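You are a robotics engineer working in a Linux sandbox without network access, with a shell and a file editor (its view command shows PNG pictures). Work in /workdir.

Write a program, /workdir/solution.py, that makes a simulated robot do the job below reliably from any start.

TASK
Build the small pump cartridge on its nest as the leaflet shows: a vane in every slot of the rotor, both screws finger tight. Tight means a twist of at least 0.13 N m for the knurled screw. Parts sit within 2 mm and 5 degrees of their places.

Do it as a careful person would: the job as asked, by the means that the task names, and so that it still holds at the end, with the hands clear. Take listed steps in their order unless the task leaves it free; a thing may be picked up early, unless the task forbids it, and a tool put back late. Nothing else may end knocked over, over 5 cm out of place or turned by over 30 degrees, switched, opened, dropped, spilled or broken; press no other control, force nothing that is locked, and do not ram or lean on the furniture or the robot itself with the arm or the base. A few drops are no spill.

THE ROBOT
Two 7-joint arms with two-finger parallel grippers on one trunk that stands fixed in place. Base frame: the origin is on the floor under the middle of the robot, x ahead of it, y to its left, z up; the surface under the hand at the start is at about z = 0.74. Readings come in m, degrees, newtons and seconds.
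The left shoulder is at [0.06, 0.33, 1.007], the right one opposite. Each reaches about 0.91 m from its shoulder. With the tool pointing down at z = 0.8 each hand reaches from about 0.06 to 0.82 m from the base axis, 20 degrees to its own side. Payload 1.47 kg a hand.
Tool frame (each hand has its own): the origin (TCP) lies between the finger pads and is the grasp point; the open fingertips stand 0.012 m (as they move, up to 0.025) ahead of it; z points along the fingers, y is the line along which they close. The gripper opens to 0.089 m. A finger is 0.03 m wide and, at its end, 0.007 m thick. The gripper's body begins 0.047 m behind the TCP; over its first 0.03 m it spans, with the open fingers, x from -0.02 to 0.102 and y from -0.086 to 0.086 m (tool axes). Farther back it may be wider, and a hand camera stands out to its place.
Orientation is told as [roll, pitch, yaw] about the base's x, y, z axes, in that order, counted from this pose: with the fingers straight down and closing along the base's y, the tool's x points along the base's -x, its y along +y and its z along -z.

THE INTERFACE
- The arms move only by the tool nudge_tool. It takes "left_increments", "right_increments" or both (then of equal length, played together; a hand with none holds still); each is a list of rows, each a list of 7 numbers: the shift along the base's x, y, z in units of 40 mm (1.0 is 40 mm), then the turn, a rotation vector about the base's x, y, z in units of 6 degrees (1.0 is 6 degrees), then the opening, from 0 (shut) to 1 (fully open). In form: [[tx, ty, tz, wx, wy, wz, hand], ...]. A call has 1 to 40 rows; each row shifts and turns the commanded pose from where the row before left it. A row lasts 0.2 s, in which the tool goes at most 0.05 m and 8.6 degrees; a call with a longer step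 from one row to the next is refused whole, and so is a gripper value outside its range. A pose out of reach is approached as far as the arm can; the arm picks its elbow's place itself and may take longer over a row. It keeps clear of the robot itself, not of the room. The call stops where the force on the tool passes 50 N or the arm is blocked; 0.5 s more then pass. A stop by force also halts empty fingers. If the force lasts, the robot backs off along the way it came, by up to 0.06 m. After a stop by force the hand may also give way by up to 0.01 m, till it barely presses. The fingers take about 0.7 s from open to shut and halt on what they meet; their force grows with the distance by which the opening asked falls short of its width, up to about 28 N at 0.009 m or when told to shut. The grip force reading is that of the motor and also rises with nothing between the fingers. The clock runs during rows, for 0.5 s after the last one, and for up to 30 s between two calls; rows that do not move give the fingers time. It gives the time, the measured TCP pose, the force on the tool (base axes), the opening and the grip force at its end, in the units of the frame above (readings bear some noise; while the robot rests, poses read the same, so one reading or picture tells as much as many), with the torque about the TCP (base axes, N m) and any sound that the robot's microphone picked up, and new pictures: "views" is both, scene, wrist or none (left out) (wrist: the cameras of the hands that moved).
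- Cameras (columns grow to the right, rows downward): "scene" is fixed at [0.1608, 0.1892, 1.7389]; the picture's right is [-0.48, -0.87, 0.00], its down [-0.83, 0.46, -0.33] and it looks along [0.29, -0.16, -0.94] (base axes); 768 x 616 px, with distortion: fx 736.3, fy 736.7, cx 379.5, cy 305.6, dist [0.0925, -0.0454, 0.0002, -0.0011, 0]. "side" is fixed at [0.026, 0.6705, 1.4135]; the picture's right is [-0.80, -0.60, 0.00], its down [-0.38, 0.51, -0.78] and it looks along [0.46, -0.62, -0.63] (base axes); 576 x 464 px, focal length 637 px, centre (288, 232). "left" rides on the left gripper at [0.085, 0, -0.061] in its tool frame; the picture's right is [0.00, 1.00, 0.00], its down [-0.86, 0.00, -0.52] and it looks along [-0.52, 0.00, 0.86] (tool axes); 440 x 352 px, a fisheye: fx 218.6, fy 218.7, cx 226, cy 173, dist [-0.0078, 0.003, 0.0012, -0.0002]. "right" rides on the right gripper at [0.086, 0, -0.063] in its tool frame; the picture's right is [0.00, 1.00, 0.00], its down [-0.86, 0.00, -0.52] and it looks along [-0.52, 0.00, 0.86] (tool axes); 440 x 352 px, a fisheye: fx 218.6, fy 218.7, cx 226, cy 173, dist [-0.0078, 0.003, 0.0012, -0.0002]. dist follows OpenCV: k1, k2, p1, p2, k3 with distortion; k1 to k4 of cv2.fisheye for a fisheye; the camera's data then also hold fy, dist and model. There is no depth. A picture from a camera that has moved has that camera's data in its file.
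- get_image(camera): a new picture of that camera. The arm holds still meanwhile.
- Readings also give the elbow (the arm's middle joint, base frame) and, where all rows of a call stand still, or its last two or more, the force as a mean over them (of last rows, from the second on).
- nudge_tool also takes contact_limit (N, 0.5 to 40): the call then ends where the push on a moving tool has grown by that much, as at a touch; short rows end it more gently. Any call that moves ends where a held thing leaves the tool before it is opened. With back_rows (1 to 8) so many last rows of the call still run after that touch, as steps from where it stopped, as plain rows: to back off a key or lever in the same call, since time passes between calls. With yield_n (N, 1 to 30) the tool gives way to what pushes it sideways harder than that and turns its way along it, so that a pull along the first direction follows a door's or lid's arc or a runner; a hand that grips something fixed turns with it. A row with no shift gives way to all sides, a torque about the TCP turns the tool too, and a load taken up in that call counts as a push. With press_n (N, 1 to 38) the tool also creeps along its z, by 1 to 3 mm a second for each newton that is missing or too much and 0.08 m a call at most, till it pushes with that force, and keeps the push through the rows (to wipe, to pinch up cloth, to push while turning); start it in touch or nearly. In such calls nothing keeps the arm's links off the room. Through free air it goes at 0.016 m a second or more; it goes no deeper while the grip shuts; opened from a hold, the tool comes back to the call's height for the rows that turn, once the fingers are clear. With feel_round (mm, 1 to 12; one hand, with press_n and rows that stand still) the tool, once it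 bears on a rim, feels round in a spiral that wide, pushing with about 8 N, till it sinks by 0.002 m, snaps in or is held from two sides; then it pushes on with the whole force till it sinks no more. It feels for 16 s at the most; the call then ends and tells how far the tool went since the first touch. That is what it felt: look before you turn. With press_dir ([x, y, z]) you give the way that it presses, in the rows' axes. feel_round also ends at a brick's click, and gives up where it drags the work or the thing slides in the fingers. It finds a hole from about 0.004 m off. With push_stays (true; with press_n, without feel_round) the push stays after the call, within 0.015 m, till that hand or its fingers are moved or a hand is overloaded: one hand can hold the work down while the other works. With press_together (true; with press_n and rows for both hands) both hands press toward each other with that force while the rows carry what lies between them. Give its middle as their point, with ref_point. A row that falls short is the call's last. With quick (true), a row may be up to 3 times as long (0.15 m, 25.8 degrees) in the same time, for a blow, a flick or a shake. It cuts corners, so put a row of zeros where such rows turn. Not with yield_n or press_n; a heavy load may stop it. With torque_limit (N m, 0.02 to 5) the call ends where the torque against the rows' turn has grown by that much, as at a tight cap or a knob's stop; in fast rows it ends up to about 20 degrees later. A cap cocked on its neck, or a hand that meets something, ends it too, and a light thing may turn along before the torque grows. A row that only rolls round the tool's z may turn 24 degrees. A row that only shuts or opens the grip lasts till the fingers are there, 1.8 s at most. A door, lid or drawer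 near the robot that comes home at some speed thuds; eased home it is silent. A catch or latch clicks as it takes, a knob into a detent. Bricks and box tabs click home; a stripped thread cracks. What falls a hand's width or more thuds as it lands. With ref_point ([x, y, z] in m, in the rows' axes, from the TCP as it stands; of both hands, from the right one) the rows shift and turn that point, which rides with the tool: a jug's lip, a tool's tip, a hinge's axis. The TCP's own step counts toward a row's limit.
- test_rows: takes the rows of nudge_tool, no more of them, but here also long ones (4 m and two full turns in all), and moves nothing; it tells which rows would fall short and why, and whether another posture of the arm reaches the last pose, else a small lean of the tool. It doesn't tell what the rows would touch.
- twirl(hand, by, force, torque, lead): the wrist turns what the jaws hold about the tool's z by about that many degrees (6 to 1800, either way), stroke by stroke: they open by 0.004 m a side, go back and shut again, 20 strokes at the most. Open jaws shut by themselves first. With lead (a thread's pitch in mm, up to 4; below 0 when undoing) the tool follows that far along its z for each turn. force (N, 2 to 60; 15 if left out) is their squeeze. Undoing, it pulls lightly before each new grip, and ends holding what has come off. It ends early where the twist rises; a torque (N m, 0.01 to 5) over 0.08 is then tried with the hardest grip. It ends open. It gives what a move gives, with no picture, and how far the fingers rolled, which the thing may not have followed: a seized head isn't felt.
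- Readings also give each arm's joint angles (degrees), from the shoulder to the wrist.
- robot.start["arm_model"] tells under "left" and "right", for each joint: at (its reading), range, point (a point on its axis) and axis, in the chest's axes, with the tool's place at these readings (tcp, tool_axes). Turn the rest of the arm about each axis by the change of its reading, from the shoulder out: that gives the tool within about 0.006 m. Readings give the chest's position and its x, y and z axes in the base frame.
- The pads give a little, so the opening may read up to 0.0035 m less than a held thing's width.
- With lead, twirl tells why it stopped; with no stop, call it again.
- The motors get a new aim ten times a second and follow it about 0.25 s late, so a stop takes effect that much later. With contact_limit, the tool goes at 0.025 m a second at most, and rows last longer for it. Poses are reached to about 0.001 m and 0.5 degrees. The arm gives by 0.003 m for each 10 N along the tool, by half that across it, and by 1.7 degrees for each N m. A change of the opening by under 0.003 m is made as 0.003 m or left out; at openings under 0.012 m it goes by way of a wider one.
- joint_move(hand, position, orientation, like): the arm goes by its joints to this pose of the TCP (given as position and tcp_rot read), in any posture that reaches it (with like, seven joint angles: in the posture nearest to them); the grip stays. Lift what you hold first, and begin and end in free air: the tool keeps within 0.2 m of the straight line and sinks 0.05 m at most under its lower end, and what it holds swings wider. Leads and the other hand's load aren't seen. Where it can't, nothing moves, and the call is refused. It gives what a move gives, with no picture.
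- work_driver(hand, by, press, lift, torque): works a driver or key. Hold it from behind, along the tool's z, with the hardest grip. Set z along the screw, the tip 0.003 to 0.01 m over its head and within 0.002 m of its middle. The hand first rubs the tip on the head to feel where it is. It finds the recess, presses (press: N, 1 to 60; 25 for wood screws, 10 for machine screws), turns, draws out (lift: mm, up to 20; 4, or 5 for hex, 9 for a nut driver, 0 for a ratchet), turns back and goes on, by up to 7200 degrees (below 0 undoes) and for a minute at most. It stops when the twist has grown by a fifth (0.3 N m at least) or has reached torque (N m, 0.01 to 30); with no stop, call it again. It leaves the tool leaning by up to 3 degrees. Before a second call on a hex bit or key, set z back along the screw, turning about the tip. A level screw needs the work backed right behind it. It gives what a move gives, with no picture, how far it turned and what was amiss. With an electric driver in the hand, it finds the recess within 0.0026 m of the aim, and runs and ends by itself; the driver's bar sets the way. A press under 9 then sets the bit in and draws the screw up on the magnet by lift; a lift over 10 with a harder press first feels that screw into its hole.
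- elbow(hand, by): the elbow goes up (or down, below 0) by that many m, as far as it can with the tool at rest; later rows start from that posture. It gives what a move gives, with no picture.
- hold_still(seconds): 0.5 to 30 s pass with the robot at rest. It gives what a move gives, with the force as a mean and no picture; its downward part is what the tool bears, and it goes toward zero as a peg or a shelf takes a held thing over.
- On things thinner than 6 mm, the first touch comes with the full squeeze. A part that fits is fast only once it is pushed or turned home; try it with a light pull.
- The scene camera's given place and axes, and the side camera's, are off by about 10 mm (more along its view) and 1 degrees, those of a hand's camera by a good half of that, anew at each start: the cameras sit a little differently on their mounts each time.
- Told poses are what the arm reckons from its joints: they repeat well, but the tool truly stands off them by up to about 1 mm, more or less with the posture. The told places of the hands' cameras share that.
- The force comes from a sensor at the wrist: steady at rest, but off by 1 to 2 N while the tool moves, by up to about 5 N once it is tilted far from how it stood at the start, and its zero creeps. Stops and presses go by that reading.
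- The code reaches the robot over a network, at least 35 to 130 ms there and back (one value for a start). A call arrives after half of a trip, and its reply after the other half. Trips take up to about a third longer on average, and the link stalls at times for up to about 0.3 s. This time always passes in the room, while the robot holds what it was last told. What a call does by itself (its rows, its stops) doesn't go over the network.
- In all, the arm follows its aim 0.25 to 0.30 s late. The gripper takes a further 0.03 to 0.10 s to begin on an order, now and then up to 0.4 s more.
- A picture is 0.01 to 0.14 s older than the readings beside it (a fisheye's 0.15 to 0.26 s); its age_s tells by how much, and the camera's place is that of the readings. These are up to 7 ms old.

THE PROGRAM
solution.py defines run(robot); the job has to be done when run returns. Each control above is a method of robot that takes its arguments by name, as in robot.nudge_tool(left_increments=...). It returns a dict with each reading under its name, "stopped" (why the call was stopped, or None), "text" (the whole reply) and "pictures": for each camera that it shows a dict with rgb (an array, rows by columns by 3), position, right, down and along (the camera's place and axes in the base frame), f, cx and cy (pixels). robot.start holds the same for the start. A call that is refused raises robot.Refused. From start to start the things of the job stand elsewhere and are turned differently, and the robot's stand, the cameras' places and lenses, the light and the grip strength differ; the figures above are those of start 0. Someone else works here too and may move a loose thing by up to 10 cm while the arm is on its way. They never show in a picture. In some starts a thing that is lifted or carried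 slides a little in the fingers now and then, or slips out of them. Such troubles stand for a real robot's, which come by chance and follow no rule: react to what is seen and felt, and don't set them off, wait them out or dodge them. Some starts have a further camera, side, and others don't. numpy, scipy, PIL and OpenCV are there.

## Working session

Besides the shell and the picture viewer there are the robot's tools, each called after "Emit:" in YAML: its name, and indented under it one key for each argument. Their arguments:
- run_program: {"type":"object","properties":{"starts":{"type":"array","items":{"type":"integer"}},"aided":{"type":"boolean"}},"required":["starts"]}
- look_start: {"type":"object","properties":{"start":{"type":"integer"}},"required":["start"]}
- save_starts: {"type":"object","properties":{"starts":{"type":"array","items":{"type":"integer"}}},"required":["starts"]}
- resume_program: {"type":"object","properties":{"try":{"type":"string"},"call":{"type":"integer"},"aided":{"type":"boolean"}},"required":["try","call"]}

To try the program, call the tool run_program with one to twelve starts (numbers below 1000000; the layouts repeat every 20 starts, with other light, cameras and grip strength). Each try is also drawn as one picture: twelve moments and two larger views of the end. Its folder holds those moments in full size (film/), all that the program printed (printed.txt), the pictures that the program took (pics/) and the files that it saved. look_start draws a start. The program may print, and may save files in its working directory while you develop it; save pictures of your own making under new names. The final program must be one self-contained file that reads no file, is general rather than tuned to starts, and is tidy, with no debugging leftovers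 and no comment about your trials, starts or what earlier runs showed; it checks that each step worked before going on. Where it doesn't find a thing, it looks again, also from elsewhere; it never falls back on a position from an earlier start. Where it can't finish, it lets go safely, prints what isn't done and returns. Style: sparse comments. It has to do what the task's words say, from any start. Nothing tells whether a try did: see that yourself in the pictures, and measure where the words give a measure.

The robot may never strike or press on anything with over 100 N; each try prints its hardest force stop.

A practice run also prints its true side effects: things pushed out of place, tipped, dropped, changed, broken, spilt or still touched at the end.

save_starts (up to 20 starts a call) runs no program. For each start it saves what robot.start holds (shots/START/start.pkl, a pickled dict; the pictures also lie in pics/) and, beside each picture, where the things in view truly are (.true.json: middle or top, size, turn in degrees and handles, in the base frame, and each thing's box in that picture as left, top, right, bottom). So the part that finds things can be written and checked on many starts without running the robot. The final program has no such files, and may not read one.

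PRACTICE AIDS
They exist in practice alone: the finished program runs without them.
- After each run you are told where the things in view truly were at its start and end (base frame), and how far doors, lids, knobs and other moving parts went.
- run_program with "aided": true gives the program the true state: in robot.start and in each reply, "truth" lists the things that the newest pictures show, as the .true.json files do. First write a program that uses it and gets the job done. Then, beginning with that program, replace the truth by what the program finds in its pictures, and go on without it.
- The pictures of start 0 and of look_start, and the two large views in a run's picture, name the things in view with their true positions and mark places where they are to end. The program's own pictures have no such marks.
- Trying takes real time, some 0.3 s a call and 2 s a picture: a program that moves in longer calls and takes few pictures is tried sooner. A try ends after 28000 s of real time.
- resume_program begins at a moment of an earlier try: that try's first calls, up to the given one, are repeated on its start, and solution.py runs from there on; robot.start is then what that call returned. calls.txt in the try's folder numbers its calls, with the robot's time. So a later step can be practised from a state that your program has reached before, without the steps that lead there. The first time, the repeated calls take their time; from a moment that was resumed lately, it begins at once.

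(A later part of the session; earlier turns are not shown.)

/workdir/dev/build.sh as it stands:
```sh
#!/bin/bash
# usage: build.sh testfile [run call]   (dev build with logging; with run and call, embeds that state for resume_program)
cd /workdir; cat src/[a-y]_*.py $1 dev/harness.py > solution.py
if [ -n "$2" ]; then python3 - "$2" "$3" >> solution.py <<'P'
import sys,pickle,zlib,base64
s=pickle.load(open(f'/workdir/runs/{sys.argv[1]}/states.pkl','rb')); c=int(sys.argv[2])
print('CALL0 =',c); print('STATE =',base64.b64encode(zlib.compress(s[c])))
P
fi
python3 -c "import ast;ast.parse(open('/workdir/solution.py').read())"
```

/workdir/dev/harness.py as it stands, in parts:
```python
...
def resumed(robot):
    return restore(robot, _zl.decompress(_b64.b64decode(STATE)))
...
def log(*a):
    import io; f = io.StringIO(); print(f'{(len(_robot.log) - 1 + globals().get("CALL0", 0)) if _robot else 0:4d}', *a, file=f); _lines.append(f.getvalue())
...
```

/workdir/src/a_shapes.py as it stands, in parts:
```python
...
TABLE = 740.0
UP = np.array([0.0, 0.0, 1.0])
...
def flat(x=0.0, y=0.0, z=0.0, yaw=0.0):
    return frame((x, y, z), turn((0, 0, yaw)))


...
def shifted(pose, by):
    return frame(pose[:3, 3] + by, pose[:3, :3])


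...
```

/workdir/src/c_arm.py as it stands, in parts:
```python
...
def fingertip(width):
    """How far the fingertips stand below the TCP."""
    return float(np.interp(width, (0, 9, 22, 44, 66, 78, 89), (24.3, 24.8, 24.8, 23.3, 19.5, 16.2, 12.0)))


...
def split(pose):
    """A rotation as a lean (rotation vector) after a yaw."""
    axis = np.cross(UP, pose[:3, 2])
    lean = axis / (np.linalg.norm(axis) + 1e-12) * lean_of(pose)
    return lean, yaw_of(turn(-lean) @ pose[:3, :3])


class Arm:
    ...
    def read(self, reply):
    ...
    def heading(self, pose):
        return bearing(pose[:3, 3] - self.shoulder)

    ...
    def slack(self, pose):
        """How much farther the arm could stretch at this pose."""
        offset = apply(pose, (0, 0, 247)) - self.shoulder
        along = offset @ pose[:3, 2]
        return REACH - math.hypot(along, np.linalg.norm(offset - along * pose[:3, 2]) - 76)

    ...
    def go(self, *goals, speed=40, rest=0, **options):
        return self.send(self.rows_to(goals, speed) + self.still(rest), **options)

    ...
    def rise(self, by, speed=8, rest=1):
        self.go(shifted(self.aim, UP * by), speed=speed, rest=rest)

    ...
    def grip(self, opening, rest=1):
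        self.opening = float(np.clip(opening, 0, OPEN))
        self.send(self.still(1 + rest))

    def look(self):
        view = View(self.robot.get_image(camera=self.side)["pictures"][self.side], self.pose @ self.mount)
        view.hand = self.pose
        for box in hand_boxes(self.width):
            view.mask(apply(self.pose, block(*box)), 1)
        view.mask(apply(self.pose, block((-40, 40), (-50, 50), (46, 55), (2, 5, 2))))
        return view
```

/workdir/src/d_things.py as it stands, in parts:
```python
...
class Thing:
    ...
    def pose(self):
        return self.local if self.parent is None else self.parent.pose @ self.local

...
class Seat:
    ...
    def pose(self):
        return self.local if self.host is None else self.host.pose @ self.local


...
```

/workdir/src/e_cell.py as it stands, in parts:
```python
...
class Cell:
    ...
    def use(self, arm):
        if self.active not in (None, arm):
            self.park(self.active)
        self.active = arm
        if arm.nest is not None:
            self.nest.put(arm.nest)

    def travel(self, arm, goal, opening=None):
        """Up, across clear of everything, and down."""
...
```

```bash
cd /workdir; cut -c1-200 runs/011_start0/log.txt
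```

```text
   3 pin tray ends 129.82663 39.239235
   3 [('nest', 0.69, [495.0, 43.0], 88), ('plate', 0.71, [434.0, 139.0], 136), ('ring', 0.73, [567.0, 379.0], 145), ('rotor', 0.7, [576.0, -64.0], 0), ('cover', 0.7, [578.0, 227.0], 48), ('vane tray',
  17 mount [ 7.55 -0.93 -2.59 -0.57 -0.36  0.35] nest [499.76  49.86  89.99] 0.84 [0.14 0.08 0.1  0.02 0.02 0.02]
  32 mount [ -1.89   2.35 -16.7   -0.48   0.08  -0.66] nest [499.7   50.53  89.94] 0.84 [0.12 0.12 0.12 0.02 0.02 0.02]
  32 # fit_part plate t None
  32 plan plate ('left', 4.9, 150, 0, 0, 20.0, 8.7, 312, 272)
  35 locate plate [0.74, 0.16, 0.15] [0.87, 0.16, 0.14] [ 0.38 -0.24 -1.55]
  39 grip 84.0 [0.  0.2 0.2] [-0.49  0.24 -0.49 -0.4   0.   -0.15]
  41 held plate 0.76 [ 0.6   0.09 -0.19  0.03 -0.07 -0.35] y 0.09
  43 held plate 0.81 [-0.34 -0.    0.21  0.06  0.42  0.24] y 0.1
  48 over [ 0.28  0.39 46.42  0.2 ] [ 0.   0.  -5.2]
  50 down 0 [0.28 0.19 3.12 0.2 ] [-0.1 -0.1 -5. ]
  51    push [-0.48  0.2   1.93] [ 0.2 -0.5 -0.2] [-0.01  0.01 -0.01]
  51 seated [ 0.31  0.53 -0.08  0.2 ] [ 0.1 -0.6 -5.2]
  54 measure plate 0.72 [ 0.57  0.29 -0.  ] [ 0.57  0.29 -0.  ]
  54 truth [('plate', [0.5, 0.051, 0.77], -90.0, 0)]
  54 # fit_part dowel t None
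  57 locate pin tray [0.9] [0.88] [ 4.16 -3.69 -1.49]
  57 plan dowel ('right', 4.3, 200, 0, 0, 18.6, 12.6, 258, 233)
  59 measure pin tray 0.9 [-0.36  0.52 -0.01] 
  59 measure dowel 0.73 [-0.07 -0.17  0.  ] 
  62 grip 6.0 [-0.2  0.3  0.3] [-0.16 -0.07  0.77  0.2   0.2   0.2 ]
  65 measure plate 0.78 [ 0.26 -0.33  0.08] [ 0.83 -0.04  0.08]
  67    push [0.26 0.37 4.7 ] [0.1 0.5 0.6] [-0.05  0.04  0.  ]
  68    push [0.25 0.21 4.7 ] [ 0.  -0.1  0.9] [-0.04  0.05  0.  ]
  69    push [-0.05  0.02  4.7 ] [0.  0.3 0.6] [-0.03  0.03  0.01]
  69 gauge 0.7000713965061323
  77 over [-0.1  -0.54 11.9   0.13] [0.6 0.  0. ]
  79 down 0 [ 0.25 -0.34  3.    0.13] [-1.   0.4  0.5]
  80 seated [ 0.16 -0.39 -0.1   0.13] [-0.7 -0.4  2.7]
  83 measure dowel 0.89 [ 0.43 -0.34 -0.  ] [   0.27   35.06 -119.92]
  83 measure plate 0.74 [-0.27 -0.41  0.2 ] [ 0.56 -0.45  0.28]
  83 truth [('dowel', [0.465, 0.05, 0.797], -27.0, 0)]
  83 # fit_part dowel t None
  83 plan dowel ('right', 5.2, 180, 0, 0, 14.5, 12.3, 273, 308)
  85 measure pin tray 0.98 [ 0.21 -0.17  0.03] 
  85 measure dowel 0.66 [ 0.17 -0.04 -0.  ] 
  88 grip 6.0 [0.7 0.6 0.4] [-0.31  0.63  0.67 -0.1   0.1  -0.03]
  91 measure plate 0.65 [-0.41 -0.11 -0.18] [ 0.16 -0.56  0.1 ]
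  93    push [ 0.27 -0.04  3.8 ] [-0.2 -0.4  0.4] [0.03 0.05 0.  ]
  94    push [0.4  0.11 3.8 ] [ 0.1 -0.4  0.3] [0.03 0.1  0.  ]
  95    push [0.48 0.16 3.8 ] [ 0.  -0.5  0.5] [0.01 0.09 0.01]
  95 gauge -0.20141795986853595
 102 over [ 0.24 -0.51 11.1   0.04] [0.6 0.3 0.1]
 104 down 0 [-0.16 -0.31  2.7   0.04] [0.4 0.  0. ]
 105 seated [-0.24 -0.02 -0.3   0.04] [0.  0.1 2.9]
 108 measure dowel 0.36 [-0.22  0.53  0.  ] [   0.44  -36.39 -179.9 ]
 108 measure plate 0.74 [ 0.13 -0.02  0.17] [ 0.29 -0.58  0.27]
 108 truth [('dowel', [0.536, 0.051, 0.797], -90.0, 0)]
 108 # fit_part ring t None
 108 plan ring ('left', 9.1, 260, 0, 0, 9.0, 9.0, 39, 23)
 111 locate ring [0.73, 0.21, 0.13] [0.75, 0.1, 0.09] [-2.93 -5.76 -2.66]
 111 plan ring ('left', 7.1, 260, 0, 0, 9.0, 9.0, 36, 23)
 113 locate ring [0.76, 0.19, 0.13] [0.76, 0.11, 0.07] [0.06 0.   0.27]
 116 grip 84.0 [ 0.1  0.7 -0.2] [ 0.07  0.62 -0.49 -0.1  -0.2   0.02]
 118 held ring 0.67 [ 0.09 -0.   -0.66  0.    1.61  0.61] y -0.0
 120 held ring 0.67 [-0.71  0.21  1.88  0.04 -2.11 -0.33] y 0.21
 123 over [-0.03  0.31 46.03 -0.24] [ 0.   0.5 -5. ]
 125 down 0 [ 1.07  0.1   3.23 -0.24] [ 0.2  0.5 -5.1]
 128    push [-0.09  0.69  3.03] [ 0.4 -0.8  0.1] [-0.1   0.   -0.01]
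 129    push [0.26 0.69 2.93] [ 0.4 -1.1  2.9] [-0.1  -0.08 -0.03]
 130    push [-0.28  0.82  3.03] [ 0.3 -0.7  0.7] [-0.09  0.   -0.01]
 130 seated [-0.13 -0.19  1.03 -0.24] [-0.1  0.7 -4.6]
 133 measure ring 0.69 [-0.49 -0.81 -0.4 ] [-0.49 -0.82 -0.13]
 133 truth [('plate', [0.5, 0.05, 0.77], -90.0, 0), ('ring', [0.501, 0.049, 0.792], 90.0, 0)]
 133 # fit_part rotor t None
 133 plan rotor ('left', 6.2, 126, 0, 0, 20.0, 6.0, 163, 176)
 135 locate rotor [0.53, 0.12, 0.11] [0.79, 0.17, 0.17] [ 0.7  -2.89 -0.91]
 138 grip 53.2 [-0.2  0.3  0. ] [ 0.91 -0.03 -0.15  0.1   0.1  -0.29]
 140 held rotor 0.64 [ 0.74  0.13 -0.54 -0.03 -0.58  0.21] y 0.12
 142 held rotor 0.77 [ 0.47 -0.08 -0.29  0.05  0.03 -0.67] y 0.05
 142 measure ring 0.5 [-0.18  0.32 -0.15] [-0.67 -0.49 -0.28]
 144 over [-0.02  0.13 26.16  0.09] [-0.1  0.4 -3. ]
 146 down 0 [-0.71  1.43 13.16  0.09] [-1.7  2.3 -2.3]
 152 seated [-0.47  0.7  13.36  0.09] [-2.   1.7 -3.8]
 156 measure rotor 0.74 [ 0.2  -0.11  0.04] [ -0.04  -0.22 -71.96]
 156 truth [('plate', [0.5, 0.05, 0.77], -90.0, 0), ('ring', [0.501, 0.049, 0.792], 90.0, 0), ('rotor', [0.5, 0.05, 0.792], 90.0, 0)]
 156 # fit_part vane t None
 158 locate vane tray [0.97] [0.99] [ 1.78  2.76 -1.09]
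 158 plan vane ('left', 9.4, 0, 0, 0, 7.3, 5.2, 196, 158)
 160 measure vane tray 0.91 [ 0.01 -0.03  0.04] 
 160 measure vane 0.82 [-0.2  -0.11  0.06] 
 163 grip 3.6 [-0.1  0.4 -0.1] [ 0.26 -0.2   0.08  0.1  -0.1   0.19]
 166 measure rotor 0.6 [ 0.29 -0.29 -0.33] [ -0.22  -0.58 -72.29]
 166 measure ring 0.68 [ 0.46  0.2  -0.52] [-0.21 -0.3  -0.8 ]
 167 over [ 0.09 -0.2  26.    0.15] [ 0.1  0.2 -0.1]
 169    push [ 0.35 -0.06  7.97] [ 1.9 -1.5 -6.1] [-0.02  0.   -0.01]
 170 down 0 [-0.19 -0.25 18.1   0.15] [-0.2  0.4  0. ]
 173 measure rotor 0.6 [ 0.02 -0.06 -0.12] [ -0.27  -0.62 -72.42]
 173 measure ring 0.66 [ 0.01 -0.17  0.1 ] [-0.21 -0.47 -0.7 ]
 174 over [ 0.26  0.15 26.1  -0.22] [ 0.2  0.1 -0.6]
 176 down 1 [-0.02  0.11 14.8  -0.22] [ 0.   0.1 -0.3]
 176 seated [ 0.26  0.11 14.8  -0.22] [ 0.   0.1 -0.3]
 179 truth [('vane', [0.488, 0.067, 0.792], -54.0, 0)]
 179 # fit_part vane t 352.3
 179 plan vane ('left', 10.0, 0, 0, 0, 7.3, 5.2, 199, 159)
 181 measure vane tray 0.97 [ 0.16 -0.09 -0.12] 
 181 measure vane 0.64 [-0.25  0.16 -0.1 ] 
 184 grip 3.6 [0.1 0.2 0.1] [ 0.17 -0.1   0.18  0.    0.   -0.23]
 187 measure rotor 0.64 [ 0.02 -0.55  0.6 ] [ -0.79  -0.81 -71.81]
 187 measure ring 0.7 [0.04 0.11 0.27] [-0.16 -0.37 -0.43]
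 191 over [-0.25 -0.4  26.5  -0.13] [ 0.1  0.2 -0.2]
 193 down 0 [-0.08 -0.16 14.   -0.13] [0.  0.2 0. ]
 193 seated [ 0.1  -0.16 14.   -0.13] [0.  0.2 0. ]
 196 truth [('vane', [0.512, 0.032, 0.792], -54.0, 0)]
 196 # fit_part vane t 381.1
 196 plan vane ('left', 11.1, 0, 0, 0, 7.3, 5.2, 203, 125)
 198 measure vane tray 0.97 [ 0.09  0.14 -0.01] 
 198 measure vane 0.64 [-0.22  0.26 -0.02] 
 201 grip 3.6 [-0.2  0.   0. ] [-0.27 -0.49  0.38  0.    0.    0.01]
 204 measure rotor 0.62 [-0.87  0.07 -0.74] [ -1.     0.04 -72.55]
 204 measure ring 0.71 [-0.12 -0.28 -0.07] [-0.29 -0.65 -0.49]
 207 over [-0.14  0.1  26.4  -0.09] [ 0.1  0.1 -0.1]
 209 down 0 [-0.04 -0.3  14.7  -0.09] [-0.1 -0.1  0. ]
 209 root from 21.902039689944615 camera outside
 210 root at 19.16512629085068 0.7993749047340277
 210 seated [ 2.13  0.03 14.8  -0.09] [-0.2 -0.8 -0.1]
 213 truth [('vane', [0.5, 0.028, 0.792], -92.0, 0)]
 213 # fit_part vane t 411.9
 213 plan vane ('left', 12.4, 180, 0, 0, 7.3, 5.1, 26, 88)
 215 measure vane tray 0.98 [-0.65 -0.33  0.14] 
 215 measure vane 0.14 [ 0.08  0.12 -0.03] 
 218 grip 3.6 [-0.2  0.1  0.3] [ 0.46 -0.05  0.28  0.    0.   -0.15]
 221 measure rotor 0.74 [ 0.27  1.22 -0.14] [  0.25   0.15 -72.69]
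 221 measure ring 0.73 [ 0.46  0.   -0.07] [ 0.18 -0.65 -0.56]
 226 over [-0.36  0.   26.3  -0.05] [ 0.  -0.1  0. ]
 228 down 0 [-0.46  0.24 14.7  -0.05] [0.  0.  0.1]
 228 root from 21.637346076176602 camera outside
 229 root at 20.396068517417497 0.8820383889143286
 229 seated [-0.9   0.12 14.6  -0.05] [-0.4 -0.8  0. ]
 232 truth [('vane', [0.487, 0.033, 0.792], 54.0, 0)]
 232 # fit_part vane t 447.2
 232 plan vane ('left', 11.8, 0, 0, 0, 7.3, 5.2, 209, 120)
 234 measure vane tray 0.98 [ 0.36  0.22 -0.09] 
 234 measure vane 0.86 [-0.14 -0.17 -0.05] 
 237 grip 3.6 [ 0.   0.2 -0.1] [-0.26 -0.33  0.38  0.1  -0.1  -0.12]
 240 measure rotor 0.64 [ 0.4  -0.21  0.18] [  0.17  -0.3  -72.51]
 240 measure ring 0.65 [-0.21  0.04  0.17] [-0.04 -0.61 -0.38]
 241 over [ 0.15  0.05 26.9  -0.33] [0.1 0.1 0. ]
 243 down 0 [ 0.25 -0.14 14.6  -0.33] [0.1 0.2 0.1]
 243 root from 22.32408045609086 camera inside
 244 root at 20.647475193069937 1.507986534474302
 244 seated [-0.66 -0.43 14.5  -0.23] [ 0.5  1.5 -0.4]
 247 truth [('vane', [0.501, 0.072, 0.792], -91.0, 0)]
 247 # fit_part vane t 477.8
 247 plan vane ('left', 13.3, 0, 0, 0, 7.3, 5.2, 197, 264)
 249 measure vane tray 1.0 [ 0.03 -0.31  0.06] 
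 249 measure vane 0.86 [0.16 0.13 0.02] 
 252 grip 3.6 [ 0.   0.  -0.1] [-0.17  0.36  0.08 -0.2  -0.    0.06]
 255 measure rotor 0.73 [-0.28 -0.11 -0.65] [ -0.02  -0.07 -73.16]
 255 measure ring 0.76 [-0.32  0.43 -0.07] [-0.35 -0.18 -0.46]
 256 over [-0.02 -0.08 25.5   0.32] [ 0.2  0.1 -0.2]
 258 down 0 [ 0.12 -0.04 14.2   0.42] [0.1 0.  0. ]
 258 root from 21.98033580886083 camera outside
 259 root at 20.36371145613051 0.9202542436590099
 259 seated [ 0.94  0.09 14.2   0.42] [ 0.6  0.7 -0.2]
 262 truth [('vane', [0.513, 0.066, 0.792], 53.0, 0)]
 262 # fit_part vane t 507.2
 262 plan vane ('left', 15.5, 0, 9.5, 0, 7.3, 2.9, 201, 193)
 264 measure vane tray 0.99 [-0.27  0.12 -0.04] 
 264 measure vane 0.77 [-0.12  0.16 -0.24] 
 267 grip 3.6 [0.2 0.1 0.2] [ 0.16  0.12 -0.12 -0.    0.1   0.06]
 270 measure rotor 0.79 [ 0.03 -0.16  0.07] [ -0.16  -0.14 -73.09]
 270 measure ring 0.69 [ 0.23 -0.08  0.38] [-0.13 -0.26 -0.08]
 271 over [ 0.15  0.27 26.47  0.05] [ 0.2  0.  -0.2]
 273 down 0 [-0.08  0.61 14.07  0.05] [0.2 0.  0. ]
 274 turned -2.6985898102286967 [ 0.2 -0.1  0. ]
 274 root from 21.979290023621644 camera outside
 275 root at 20.529630986605085 0.7243747825238935
 275 seated [ 0.78 -0.44 14.68  1.66] [0.8 0.1 0. ]
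 278 truth [('vane', [0.52, 0.044, 0.792], -16.0, 0)]
 278 # fit_part vane t 537.7
 278 plan vane ('left', 16.3, 0, 9.5, 0, 7.3, 3.4, 205, 229)
 280 measure vane tray 0.99 [ 0.32 -0.18  0.04] 
 280 measure vane 0.82 [-0.23 -0.   -0.06] 
 283 grip 3.6 [0.3 0.  0.1] [-0.13  0.72  0.08  0.    0.    0.04]
 286 measure rotor 0.81 [-0.4   0.3   0.17] [  0.     0.33 -71.83]
 286 measure ring 0.69 [0.02 0.24 0.27] [-0.1  -0.03  0.19]
 287 over [-0.03 -0.02 26.47  0.09] [0.1 0.2 0. ]
 289 down 0 [-0.38 -0.12 14.57  0.09] [ 0.1  0.1 -0.1]
 289 root from 22.48177717424251 camera outside
 290 root at 20.869294156058007 0.980053949196177
 290 seated [ 0.43 -0.01 15.07  0.09] [0.8 0.7 0.3]
 293 truth [('vane', [0.523, 0.058, 0.792], 19.0, 0)]
 293 # fit_part vane t 566.2
 293 plan vane ('left', 19.3, 0, -9.5, 0, 7.3, 1.8, 207, 195)
 295 measure vane tray 0.99 [ 0.02  0.26 -0.02] 
 295 measure vane 0.86 [-0.32  0.06 -0.06] 
 298 grip 3.6 [-0.1  0.3 -0.1] [ 0.09  0.42  0.28 -0.1  -0.1  -0.04]
 301 measure rotor 0.74 [ 0.13 -0.03 -0.33] [  0.01   0.2  -72.16]
 301 measure ring 0.76 [-0.11 -0.08 -0.69] [-0.21 -0.1  -0.5 ]
 306 over [-0.13  0.41 26.28  0.02] [0.  0.1 0. ]
 308 down 0 [-0.44  0.41 15.08  0.02] [ 0.1  0.3 -0.1]
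 308 seated [-0.16  0.41 15.08  0.02] [ 0.1  0.3 -0.1]
 311 truth [('vane', [0.479, 0.056, 0.792], -18.0, 0)]
 311 # fit_part vane t 597.2
 311 plan vane ('left', 20.0, 180, 9.5, 0, 7.3, 2.0, 30, 51)
 313 measure vane tray 0.93 [-0.74 -0.25 -0.02] 
 313 measure vane 0.59 [ 0.24 -0.5   0.05] 
 316 grip 3.6 [0. 0. 0.] [ 0.58 -0.83  0.38  0.2   0.    0.08]
 319 measure rotor 0.87 [ 0.26 -0.28  0.17] [ -0.18  -0.13 -71.99]
 319 measure ring 0.73 [ 0.14 -0.68  0.33] [-0.08 -0.79 -0.16]
 322 over [-0.34 -0.19 26.28 -0.05] [-0.3  0.   0. ]
 324 down 0 [ 0.07  0.41 14.58 -0.05] [-0.1  0.2 -0.1]
 324 root from 22.173832508576805 camera outside
 325 root at 20.658968368103796 0.850873381573924
 325 seated [-0.65  0.59 14.68 -0.05] [-0.9  0.   0. ]
 328 truth [('vane', [0.478, 0.042, 0.792], 19.0, 0)]
 328 # fit_part cover t 632.2
 328 plan cover ('left', 3.9, 80, 0, 0, 20.0, 19.8, 139, 203)
 330 locate cover [0.56, 0.14, 0.13] [0.77, 0.14, 0.16] [ 3.37 -1.66  1.7 ]
 333 grip 37.9 [-0.6 -0.1  0.6] [ 0.33  0.62  0.08  0.1   0.1  -0.09]
 335 held cover 0.73 [ 0.1   0.29  0.18 -0.01  0.41  0.37] y 0.29
 337 held cover 0.72 [-0.11 -0.45  0.25  0.07  0.06 -0.28] y -0.14
 341 over [ 0.44 -0.22 22.73 -0.14] [-0.3  0.3 -5.5]
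 343 down 0 [-0.46 -0.81  3.03 -0.14] [-0.1  0.3 -5.5]
 346    push [ 0.44 -0.57  2.73] [-0.5 -0.1  0.5] [-0.05 -0.07  0.  ]
 347    push [ 0.7  -0.55  2.73] [-0.3 -0.1  0.1] [-0.06 -0.06  0.  ]
 348    push [ 0.63 -0.54  2.73] [-0.5  0.2  0.6] [-0.09 -0.04 -0.01]
 348 seated [-0.15  0.15  0.73 -0.14] [-0.4  0.5 -4.8]
 351 measure cover 0.69 [-0.21 -0.07 -0.02] [-0.21 -0.07  0.25]
 351 truth [('plate', [0.5, 0.05, 0.77], -90.0, 0), ('ring', [0.5, 0.05, 0.792], 90.0, 0), ('rotor', [0.5, 0.05, 0.792], 91.0, 0), ('cover', [0.5, 0.049, 0.817], -90.0, 0)]
 351 # fit_part screw t None
 351 plan screw ('right', 6.5, 0, 0, 0, 17.4, 11.7, 89, 97)
 354 measure pin tray 0.99 [-0.   -0.62  0.2 ] 
 354 measure screw 0.63 [0.06 0.03 0.  ] 
 357 grip 18.0 [0.3 0.3 0.7] [ 0.39  0.52  0.4  -0.1  -0.    0.07]
 360 measure cover 0.75 [-0.2  -0.07 -0.25] [-0.41 -0.14  0.01]
 362 over [-0.11  0.08 38.6   0.04] [-0.2  0.4 -0.5]
 364 down 0 [0.42 0.63 2.1  0.04] [-0.7  0.3  0. ]
 365 seated [ 0.03  0.12 -0.6   0.04] [-3.1  0.4  2.2]
 367 truth []
 367 # fit_part screw t 707.7
 367 plan screw ('right', 4.2, 120, 0, 0, 20.0, 11.7, 324, 314)
 369 measure pin tray 0.96 [-0.33  0.61 -0.03] 
 369 measure screw 0.63 [ 0.03 -0.2   0.  ] 
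 372 grip 18.0 [-0.3  0.5  0.3] [-1.55  0.19  1.1   0.1  -0.3   0.  ]
 375 measure cover 0.67 [-0.05  0.11 -0.3 ] [-0.46 -0.04 -0.3 ]
 378 over [-0.36  0.45 39.11  0.21] [-0.2  0.2 -0.3]
 380 down 0 [-0.01 -0.52  3.3   0.31] [-0.2  1.1 -0.1]
 381 seated [-0.43 -0.46 -0.7   0.31] [-0.8  0.6  1.6]
 383 truth []
 383 # end
```

```bash
cd /workdir; tail -45 runs/011_start7/log.txt | cut -c1-260; grep -h -E "TROUBLE|STOP|felt|stuck|turned|down [123]" runs/011_start1[45]/log.txt | cut -c1-200
```

```text
 142 locate vane tray [0.98] [1.0] [-4.26  2.95 -0.19]
 142 plan vane ('left', 9.7, 0, 0, 0, 7.3, 5.2, 214, 160)
 144 measure vane tray 0.97 [0.26 0.3  0.11] 
 144 measure vane 0.91 [-0.37 -0.    0.35] 
 147 grip 3.6 [0.4 0.2 0.1] [ 0.12  0.53  0.18  0.1  -0.   -0.17]
 149    STOP stopped in row 13 (left hand): the held thing left the tool; the commanded pose is now the measured one
 149 TROUBLE the vane slipped out of the fingers
 149 # find_dropped  vane t 287.0
 150 dropped at [559.7 -23.8 877.8] [{'name': 'small vane', 'centre': [0.447, -0.151, 0.757], 'size': [0.011, 0.004, 0.024], 'yaw': -15.0, 'tilt': 0, 'foot_top_z': [0.745, 0.769]}, {'name': 'small vane', 'centre': [0.438, -0.184, 0.757], 'size': [0.011, 0.004,
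 152 Traceback (most recent call last):
  File "solution.py", line 1060, in build
    return self.fit_part(part)
           ~~~~~~~~~~~~~^^^^^^
  File "solution.py", line 1139, in g
    return f(self, *a, **k)
  File "solution.py", line 1046, in fit_part
    self.insert(arm, part, seat)
    ~~~~~~~~~~~^^^^^^^^^^^^^^^^^
  File "solution.py", line 965, in insert
    self.travel(arm, hand(seat.pose, seat.entry + 14))
    ~~~~~~~~~~~^^^^^^^^^^^^^^^^^^^^^^^^^^^^^^^^^^^^^^^
  File "solution.py", line 697, in travel
    stopped = arm.send(rows + arm.still(3))
  File "solution.py", line 486, in send
    raise Slipped(f"the {self.load.name} slipped out of the fingers")
<run_path>.Slipped: the vane slipped out of the fingers

During handling of the above exception, another exception occurred:

Traceback (most recent call last):
  File "solution.py", line 1147, in run
    try: _run(r)
         ~~~~^^^
  File "solution.py", line 1088, in run
    c.build(p)
    ~~~~~~~^^^
  File "solution.py", line 1063, in build
    self.find_dropped(self.active, part)
    ~~~~~~~~~~~~~~~~~^^^^^^^^^^^^^^^^^^^
  File "solution.py", line 1139, in g
    return f(self, *a, **k)
  File "solution.py", line 1079, in find_dropped
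    raise Trouble(f"a {part.name} fell")
<run_path>.Trouble: a vane fell

  63 down 1 [-0.21  0.49  3.78 -0.08] [ 0.2  0.3 -4.9]
 177 turned -2.9275629221856434 [-0.3 -0.4  0.1]
  58 down 1 [0.14 1.1  4.15 0.12] [ 0.  -0.6 -4.6]
 121 down 1 [-0.2   0.37  6.98  0.18] [-2.  -1.3  5.3]
 122 felt [ 0.74  0.72 -0.48  0.15] [ 0.3 -0.1  1.4]
 180 down 1 [ 0.02  0.3  20.8   0.16] [ 0.4  0.7 -2.1]
 181 felt [-1.55  2.72 11.65 -0.05] [ 1.2  0.9 -1.9]
 189 stuck 53.199999999999996
 209 turned 4.131813174731889 [ 0.8  0.5 -0.1]
 227 turned 2.440801867510345 [0.6 0.1 0.2]
 243 turned -1.6584612603373046 [-0.8  1.3  0.2]
 275 turned -2.1331564104355607 [0.6 0.7 0.2]
 297 turned -2.0799348479893283 [0.5 0.3 0.2]
 313 turned 1.5260174986138395 [0.7 0.4 0.4]
 344 turned 2.0527840051730806 [0.4 0.6 0.5]
```

View /workdir/runs/011_start0/film.png

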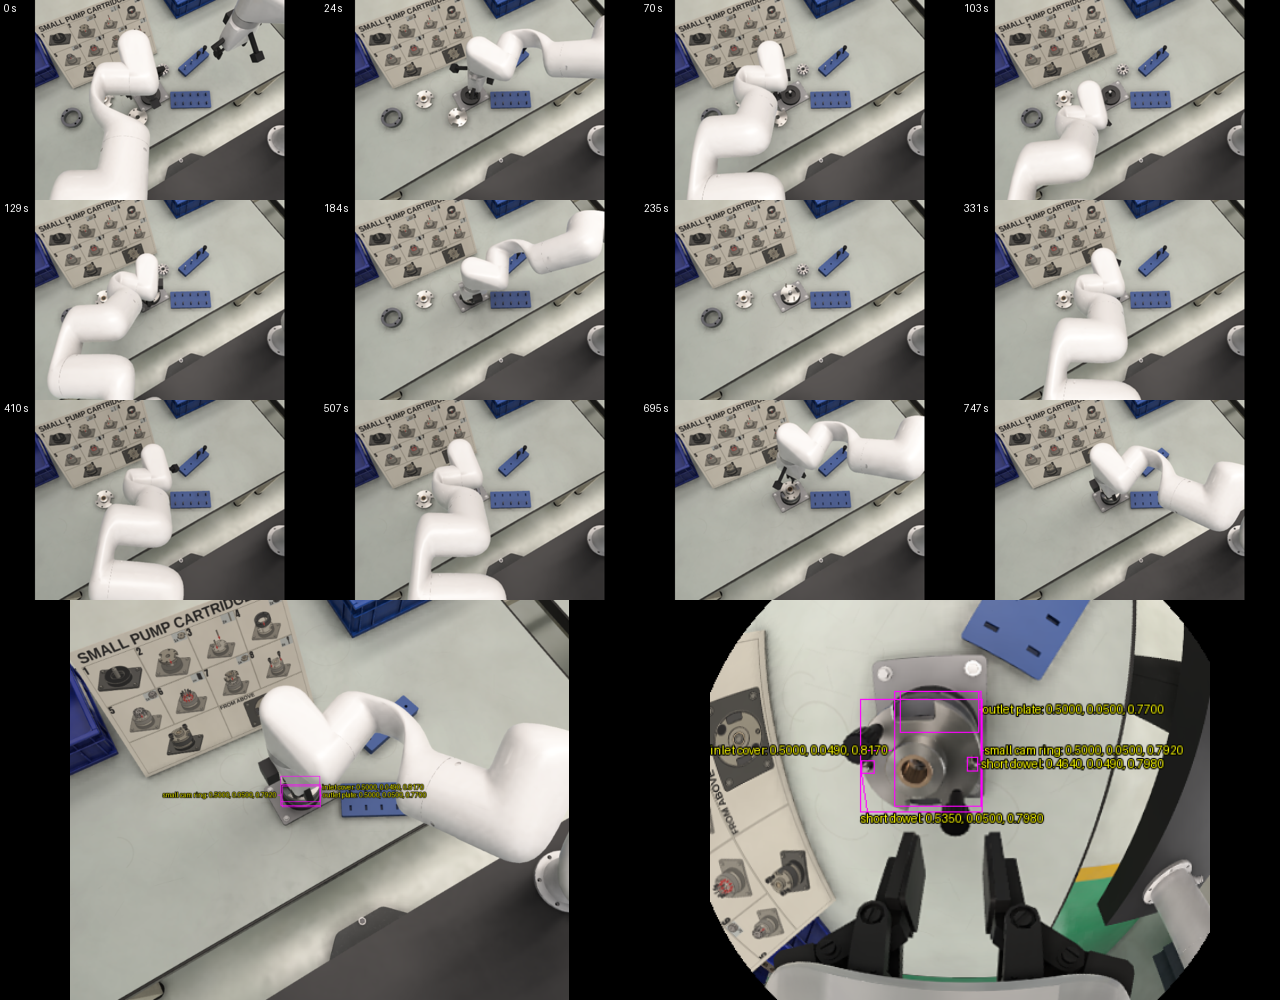

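```bash
cd /workdir; cat > dev/x5.py <<'E'

def run(robot):
    c = resumed(robot)
    for p in c.screws:
        a = max(c.arms, key=lambda a: min(a.slack(shifted(p.pose, UP * 80)), 30) + (a is c.active)); c.use(a)
        g = flat(*p.pose[:2, 3], p.pose[2, 3] + 58 + 24.8, a.heading(p.pose) + a.sign * 180)
        def touch(tag):
            c.travel(a, shifted(g, UP * 22), opening=0.001)
            a.go(shifted(g, UP * 0), speed=1, contact_limit=3)
            log(tag, 'head top', a.pose[2, 3] - fingertip(0) - TABLE, a.force)
            a.rise(10); a.grip(30)
        touch('before')
        v = a.look()
        a.go(g, speed=3, contact_limit=4)
        for k in range(4):
            a.read(robot.twirl(hand=a.side, by=1080, force=15, torque=0.2, lead=1.0)); log(a.pose[:3, 3], a.width, a.force, a.torque, a.reply['stopped'], a.reply['text'].split('chest axes')[1][50:], {k: v for k, v in a.reply.items() if k not in ('text', 'pictures', 'truth') and not k.startswith(('left', 'right', 'chest'))}); a.aim = a.pose
        a.opening = a.width
        a.rise(30); a.look()
        touch('after')
    a.rise(30); a.look()
E
dev/build.sh dev/x5.py 011_start0 383; grep -n "turned\|felt\|down\|stuck\|over\|seated" runs/011_start15/log.txt | sed -n 1,45p
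```

```text
2:   3 [('nest', 0.66, [653.0, 112.0], 92), ('plate', 0.77, [509.0, 155.0], 92), ('ring', 0.72, [728.0, 451.0], 13), ('rotor', 0.64, [628.0, 275.0], 18), ('cover', 0.7, [741.0, 214.0], 119), ('vane tray', 0.96, [555.0, -25.0], 174), ('pin tray', 0.86, [725.0, -70.0], -126)]
11:  45 over [-0.06  0.32 46.77 -0.17] [ 0.5  0.5 -4.4]
12:  47 down 0 [ 0.07  0.4   5.56 -0.16] [-2.6  0.5  0.1]
14:  56 over [-0.36  0.2  47.75  0.12] [-0.3 -0.2 -4.1]
15:  58 down 1 [0.14 1.1  4.15 0.12] [ 0.  -0.6 -4.6]
16:  64 seated [-0.06  0.3  -0.65  0.22] [-0.2 -0.7 -4.5]
30:  88 over [ 0.13 -0.35 10.2   0.05] [-0.3  0.   0.3]
31:  90 down 0 [0.37 0.09 2.7  0.05] [0.3 0.1 0.1]
32:  91 seated [ 0.13 -0.35  0.    0.05] [-1.  -0.9  3. ]
46: 108 over [ 0.05 -0.31 10.9   0.15] [ 0.2  0.1 -0.1]
47: 110 down 0 [-0.37  0.12  7.31  0.15] [-2.3 -1.7  5.5]
52: 119 over [-0.12  0.22 11.58  0.2 ] [ 0.2 -0.1  0.4]
53: 121 down 1 [-0.2   0.37  6.98  0.18] [-2.  -1.3  5.3]
54: 122 felt [ 0.74  0.72 -0.48  0.15] [ 0.3 -0.1  1.4]
55: 123 seated [ 0.51  0.68 -0.57  0.15] [-0.6 -0.4  3.2]
67: 143 over [ 0.06 -0.3  47.04 -0.01] [ 0.3  0.4 -5.1]
68: 145 down 0 [-0.07  0.39  2.94  0.1 ] [ 0.2  1.2 -4.8]
72: 151 seated [ 0.12  0.55  1.04 -0.01] [ 0.3  1.  -4.3]
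82: 169 over [-0.2   0.39 25.72  0.04] [ 0.4  0.2 -2.5]
85: 172 down 0 [ 0.05  1.16 20.42  0.04] [ 0.6  0.7 -2. ]
88: 177 over [ 0.25 -0.47 27.3   0.16] [ 0.1  0.3 -2.8]
91: 180 down 1 [ 0.02  0.3  20.8   0.16] [ 0.4  0.7 -2.1]
92: 181 felt [-1.55  2.72 11.65 -0.05] [ 1.2  0.9 -1.9]
93: 187 seated [ 0.93 -1.14 11.7  -0.25] [-8.5  7.   0.7]
94: 189 stuck 53.199999999999996
105: 206 over [ 0.03  0.16 26.1   0.13] [0.4 0.7 0.2]
106: 208 down 0 [-0.29 -0.02 14.2   0.13] [0.9 0.8 0.3]
107: 209 turned 4.131813174731889 [ 0.8  0.5 -0.1]
110: 210 seated [-0.67  0.23 14.9  -0.08] [1.2 1.2 0.1]
119: 224 over [-0.11 -0.23 25.9   0.15] [0.9 0.6 0.1]
120: 226 down 0 [-0.15  0.55 14.7   0.15] [ 0.9  0.7 -0.3]
121: 227 turned 2.440801867510345 [0.6 0.1 0.2]
122: 227 seated [ 0.64  0.58 14.6  -1.38] [0.6 0.1 0.2]
131: 240 over [ 0.08 -0.26 26.3  -0.27] [0.7 0.6 0.1]
132: 242 down 0 [ 0.34  0.92 14.6  -0.27] [0.8 0.7 0. ]
133: 243 turned -1.6584612603373046 [-0.8  1.3  0.2]
134: 243 seated [ 0.56  0.27 14.3   2.22] [-0.8  1.3  0.2]
143: 257 over [-0.27  0.1  26.3  -0.25] [ 0.7  0.5 -0.2]
144: 259 down 0 [ 0.53 -0.2  14.5  -0.25] [0.9 0.5 0.1]
147: 260 seated [-1.59  0.09 14.8  -0.25] [ 0.6 -0.6  0.1]
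156: 272 over [-0.21  0.04 25.9  -0.11] [0.7 0.5 0.4]
157: 274 down 0 [ 0.01 -0.33 13.7  -0.11] [0.8 0.4 0.1]
158: 275 turned -2.1331564104355607 [0.6 0.7 0.2]
161: 276 seated [-0.15  0.39 13.8   0.92] [ 0.2 -0.5 -0.1]
170: 294 over [ 1.15 -0.26 26.8  -0.3 ] [0.6 0.4 0.3]
```

Emit:
resume_program:
  try: "011_start0"
  call: 383
  aided: true

```text
start 0: the program ran to its end; ended at 1101 s after 34 calls; force stops 0; side effects: none; picture: runs/012_start0/film.png
truly, at the start (base frame, m): outlet plate middle [0.439, 0.147, 0.75], turned -46.0 degrees; small cam ring middle [0.578, 0.389, 0.752], turned 142.0 degrees; slotted rotor middle [0.582, -0.06, 0.752], turned 71.0 degrees; small vane middle [0.412, -0.025, 0.757], turned -28.0 degrees; small vane middle [0.396, -0.055, 0.757], turned -28.0 degrees; small vane middle [0.38, -0.085, 0.757], turned -28.0 degrees; small vane middle [0.364, -0.115, 0.757], turned -28.0 degrees; small vane middle [0.348, -0.145, 0.757], turned -28.0 degrees; small vane middle [0.447, -0.044, 0.757], turned -28.0 degrees; small vane middle [0.431, -0.074, 0.757], turned -28.0 degrees; small vane middle [0.415, -0.104, 0.757], turned -28.0 degrees; small vane middle [0.399, -0.134, 0.757], turned -28.0 degrees; small vane middle [0.383, -0.164, 0.757], turned -28.0 degrees; inlet cover middle [0.587, 0.235, 0.753], turned -130.0 degrees; short dowel middle [0.531, -0.146, 0.771], turned -76.0 degrees; short dowel middle [0.541, -0.185, 0.771], turned -76.0 degrees
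truly, at the end (base frame, m): outlet plate middle [0.5, 0.05, 0.77], turned -90.0 degrees; small cam ring middle [0.5, 0.05, 0.792], turned 90.0 degrees; slotted rotor middle [0.5, 0.05, 0.792], turned 90.0 degrees; small vane middle [0.512, 0.067, 0.792], turned 54.0 degrees; small vane middle [0.52, 0.044, 0.792], turned -17.0 degrees; small vane middle [0.522, 0.058, 0.792], turned 19.0 degrees; small vane middle [0.479, 0.056, 0.792], turned -18.0 degrees; small vane middle [0.477, 0.042, 0.792], turned 18.0 degrees; small vane middle [0.487, 0.067, 0.792], turned -54.0 degrees; small vane middle [0.512, 0.033, 0.792], turned -53.0 degrees; small vane middle [0.5, 0.028, 0.792], turned -90.0 degrees; small vane middle [0.487, 0.032, 0.792], turned 55.0 degrees; small vane middle [0.499, 0.072, 0.792], turned -90.0 degrees; inlet cover middle [0.5, 0.05, 0.817], turned -90.0 degrees; short dowel middle [0.464, 0.05, 0.797], turned -29.0 degrees; short dowel middle [0.535, 0.05, 0.798], turned -91.0 degrees
 real 541 cpu 1
```

```bash
cd /workdir; cut -c1-520 runs/012_start0/log.txt; ls runs/012_start0 runs/012_start0/pics; cat runs/012_start0/calls.txt | tail -36 | cut -c1-200
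```

```text
 385 before head top 111.30000000000007 [-0.4  0.5  0.4]
 390 [524.8  24.8 861.4] 26.4 [-0.1  0.5 -0.3] [-0.07 -0.01 -0.01] None 0]]
fingers rolled: 1080.0
strokes: 7 {'stopped': None, 'time': 822.1, 'fingers rolled': 1080.0, 'strokes': 7}
 391    STOP the twist at the wrist rose to the torque asked for
 391 [524.5  25.3 858.1] 27.099999999999998 [-0.3  0.1 -0.2] [-0.01 -0.06 -0.01] the twist at the wrist rose to the torque asked for 0]]
fingers rolled: 782.0
strokes: 8
stopped: the twist at the wrist rose to the torque asked for {'stopped': 'the twist at the wrist rose to the torque asked for', 'time': 895.3, 'fingers rolled': 782.0, 'strokes': 8}
 392    STOP the twist at the wrist rose to the torque asked for
 392 [524.5  25.5 858.1] 26.4 [-0.7  0.  -0.1] [ 0.   -0.11 -0.01] the twist at the wrist rose to the torque asked for 0]]
fingers rolled: 1.0
strokes: 2
stopped: the twist at the wrist rose to the torque asked for {'stopped': 'the twist at the wrist rose to the torque asked for', 'time': 906.8, 'fingers rolled': 1.0, 'strokes': 2}
 393    STOP the twist at the wrist rose to the torque asked for
 393 [524.6  25.4 858. ] 26.4 [-0.1  0.2 -0.3] [-0.02 -0.02 -0.01] the twist at the wrist rose to the torque asked for 0]]
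fingers rolled: 1.0
strokes: 2
stopped: the twist at the wrist rose to the torque asked for {'stopped': 'the twist at the wrist rose to the torque asked for', 'time': 918.0, 'fingers rolled': 1.0, 'strokes': 2}
 397 after head top 106.30000000000007 [-0.7  0.1  0.8]
 401 before head top 111.40000000000009 [ 0.2 -0.1  0.1]
 406 [474.6  74.4 859.8] 26.4 [-0.2  0.2 -0.3] [-0.02 -0.03  0.  ] None 0]]
fingers rolled: 1060.0
strokes: 7 {'stopped': None, 'time': 1002.2, 'fingers rolled': 1060.0, 'strokes': 7}
 407    STOP the twist at the wrist rose to the torque asked for
 407 [474.2  74.4 857.9] 26.4 [-0.3 -0.1 -0.4] [ 0.04 -0.04  0.01] the twist at the wrist rose to the torque asked for 0]]
fingers rolled: 796.0
strokes: 7
stopped: the twist at the wrist rose to the torque asked for {'stopped': 'the twist at the wrist rose to the torque asked for', 'time': 1066.6, 'fingers rolled': 796.0, 'strokes': 7}
 408    STOP the twist at the wrist rose to the torque asked for
 408 [474.1  74.4 857.9] 26.4 [-0.1  0.2 -0.2] [-0.03 -0.01  0.  ] the twist at the wrist rose to the torque asked for 0]]
fingers rolled: 1.0
strokes: 2
stopped: the twist at the wrist rose to the torque asked for {'stopped': 'the twist at the wrist rose to the torque asked for', 'time': 1077.3, 'fingers rolled': 1.0, 'strokes': 2}
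 409    STOP the twist at the wrist rose to the torque asked for
 409 [474.1  74.4 857.9] 26.4 [ 0.1  0.3 -0.6] [-0.03  0.01  0.  ] the twist at the wrist rose to the torque asked for 0]]
fingers rolled: 1.0
strokes: 2
stopped: the twist at the wrist rose to the torque asked for {'stopped': 'the twist at the wrist rose to the torque asked for', 'time': 1088.1, 'fingers rolled': 1.0, 'strokes': 2}
 413 after head top 106.40000000000009 [0.  0.3 0. ]
runs/012_start0:
calls.txt
film
film.png
log.pkl
log.txt
pics
printed.txt
solution.py
states.pkl

runs/012_start0/pics:
437_right.json
437_right.png
446_right.json
446_right.png
455_right.json
455_right.png
464_right.json
464_right.png
470_right.json
470_right.png
382 744.3 s nudge_tool
383 746.8 s nudge_tool
384 751.9 s nudge_tool
385 755.2 s nudge_tool
386 756.7 s nudge_tool
387 758.2 s nudge_tool
388 758.3 s get_image
389 760.8 s nudge_tool
390 822.1 s twirl
391 895.3 s twirl
392 906.8 s twirl
393 918.0 s twirl
394 919.9 s nudge_tool
395 920.0 s get_image
396 922.8 s nudge_tool
397 927.1 s nudge_tool
398 928.6 s nudge_tool
399 930.1 s nudge_tool
400 932.4 s nudge_tool
401 935.6 s nudge_tool
402 937.1 s nudge_tool
403 938.6 s nudge_tool
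404 938.7 s get_image
405 941.2 s nudge_tool
406 1002.2 s twirl
407 1066.6 s twirl
408 1077.3 s twirl
409 1088.1 s twirl
410 1090.0 s nudge_tool
411 1090.2 s get_image
412 1092.1 s nudge_tool
413 1096.2 s nudge_tool
414 1097.7 s nudge_tool
415 1099.2 s nudge_tool
416 1101.1 s nudge_tool
417 1101.2 s get_image
```

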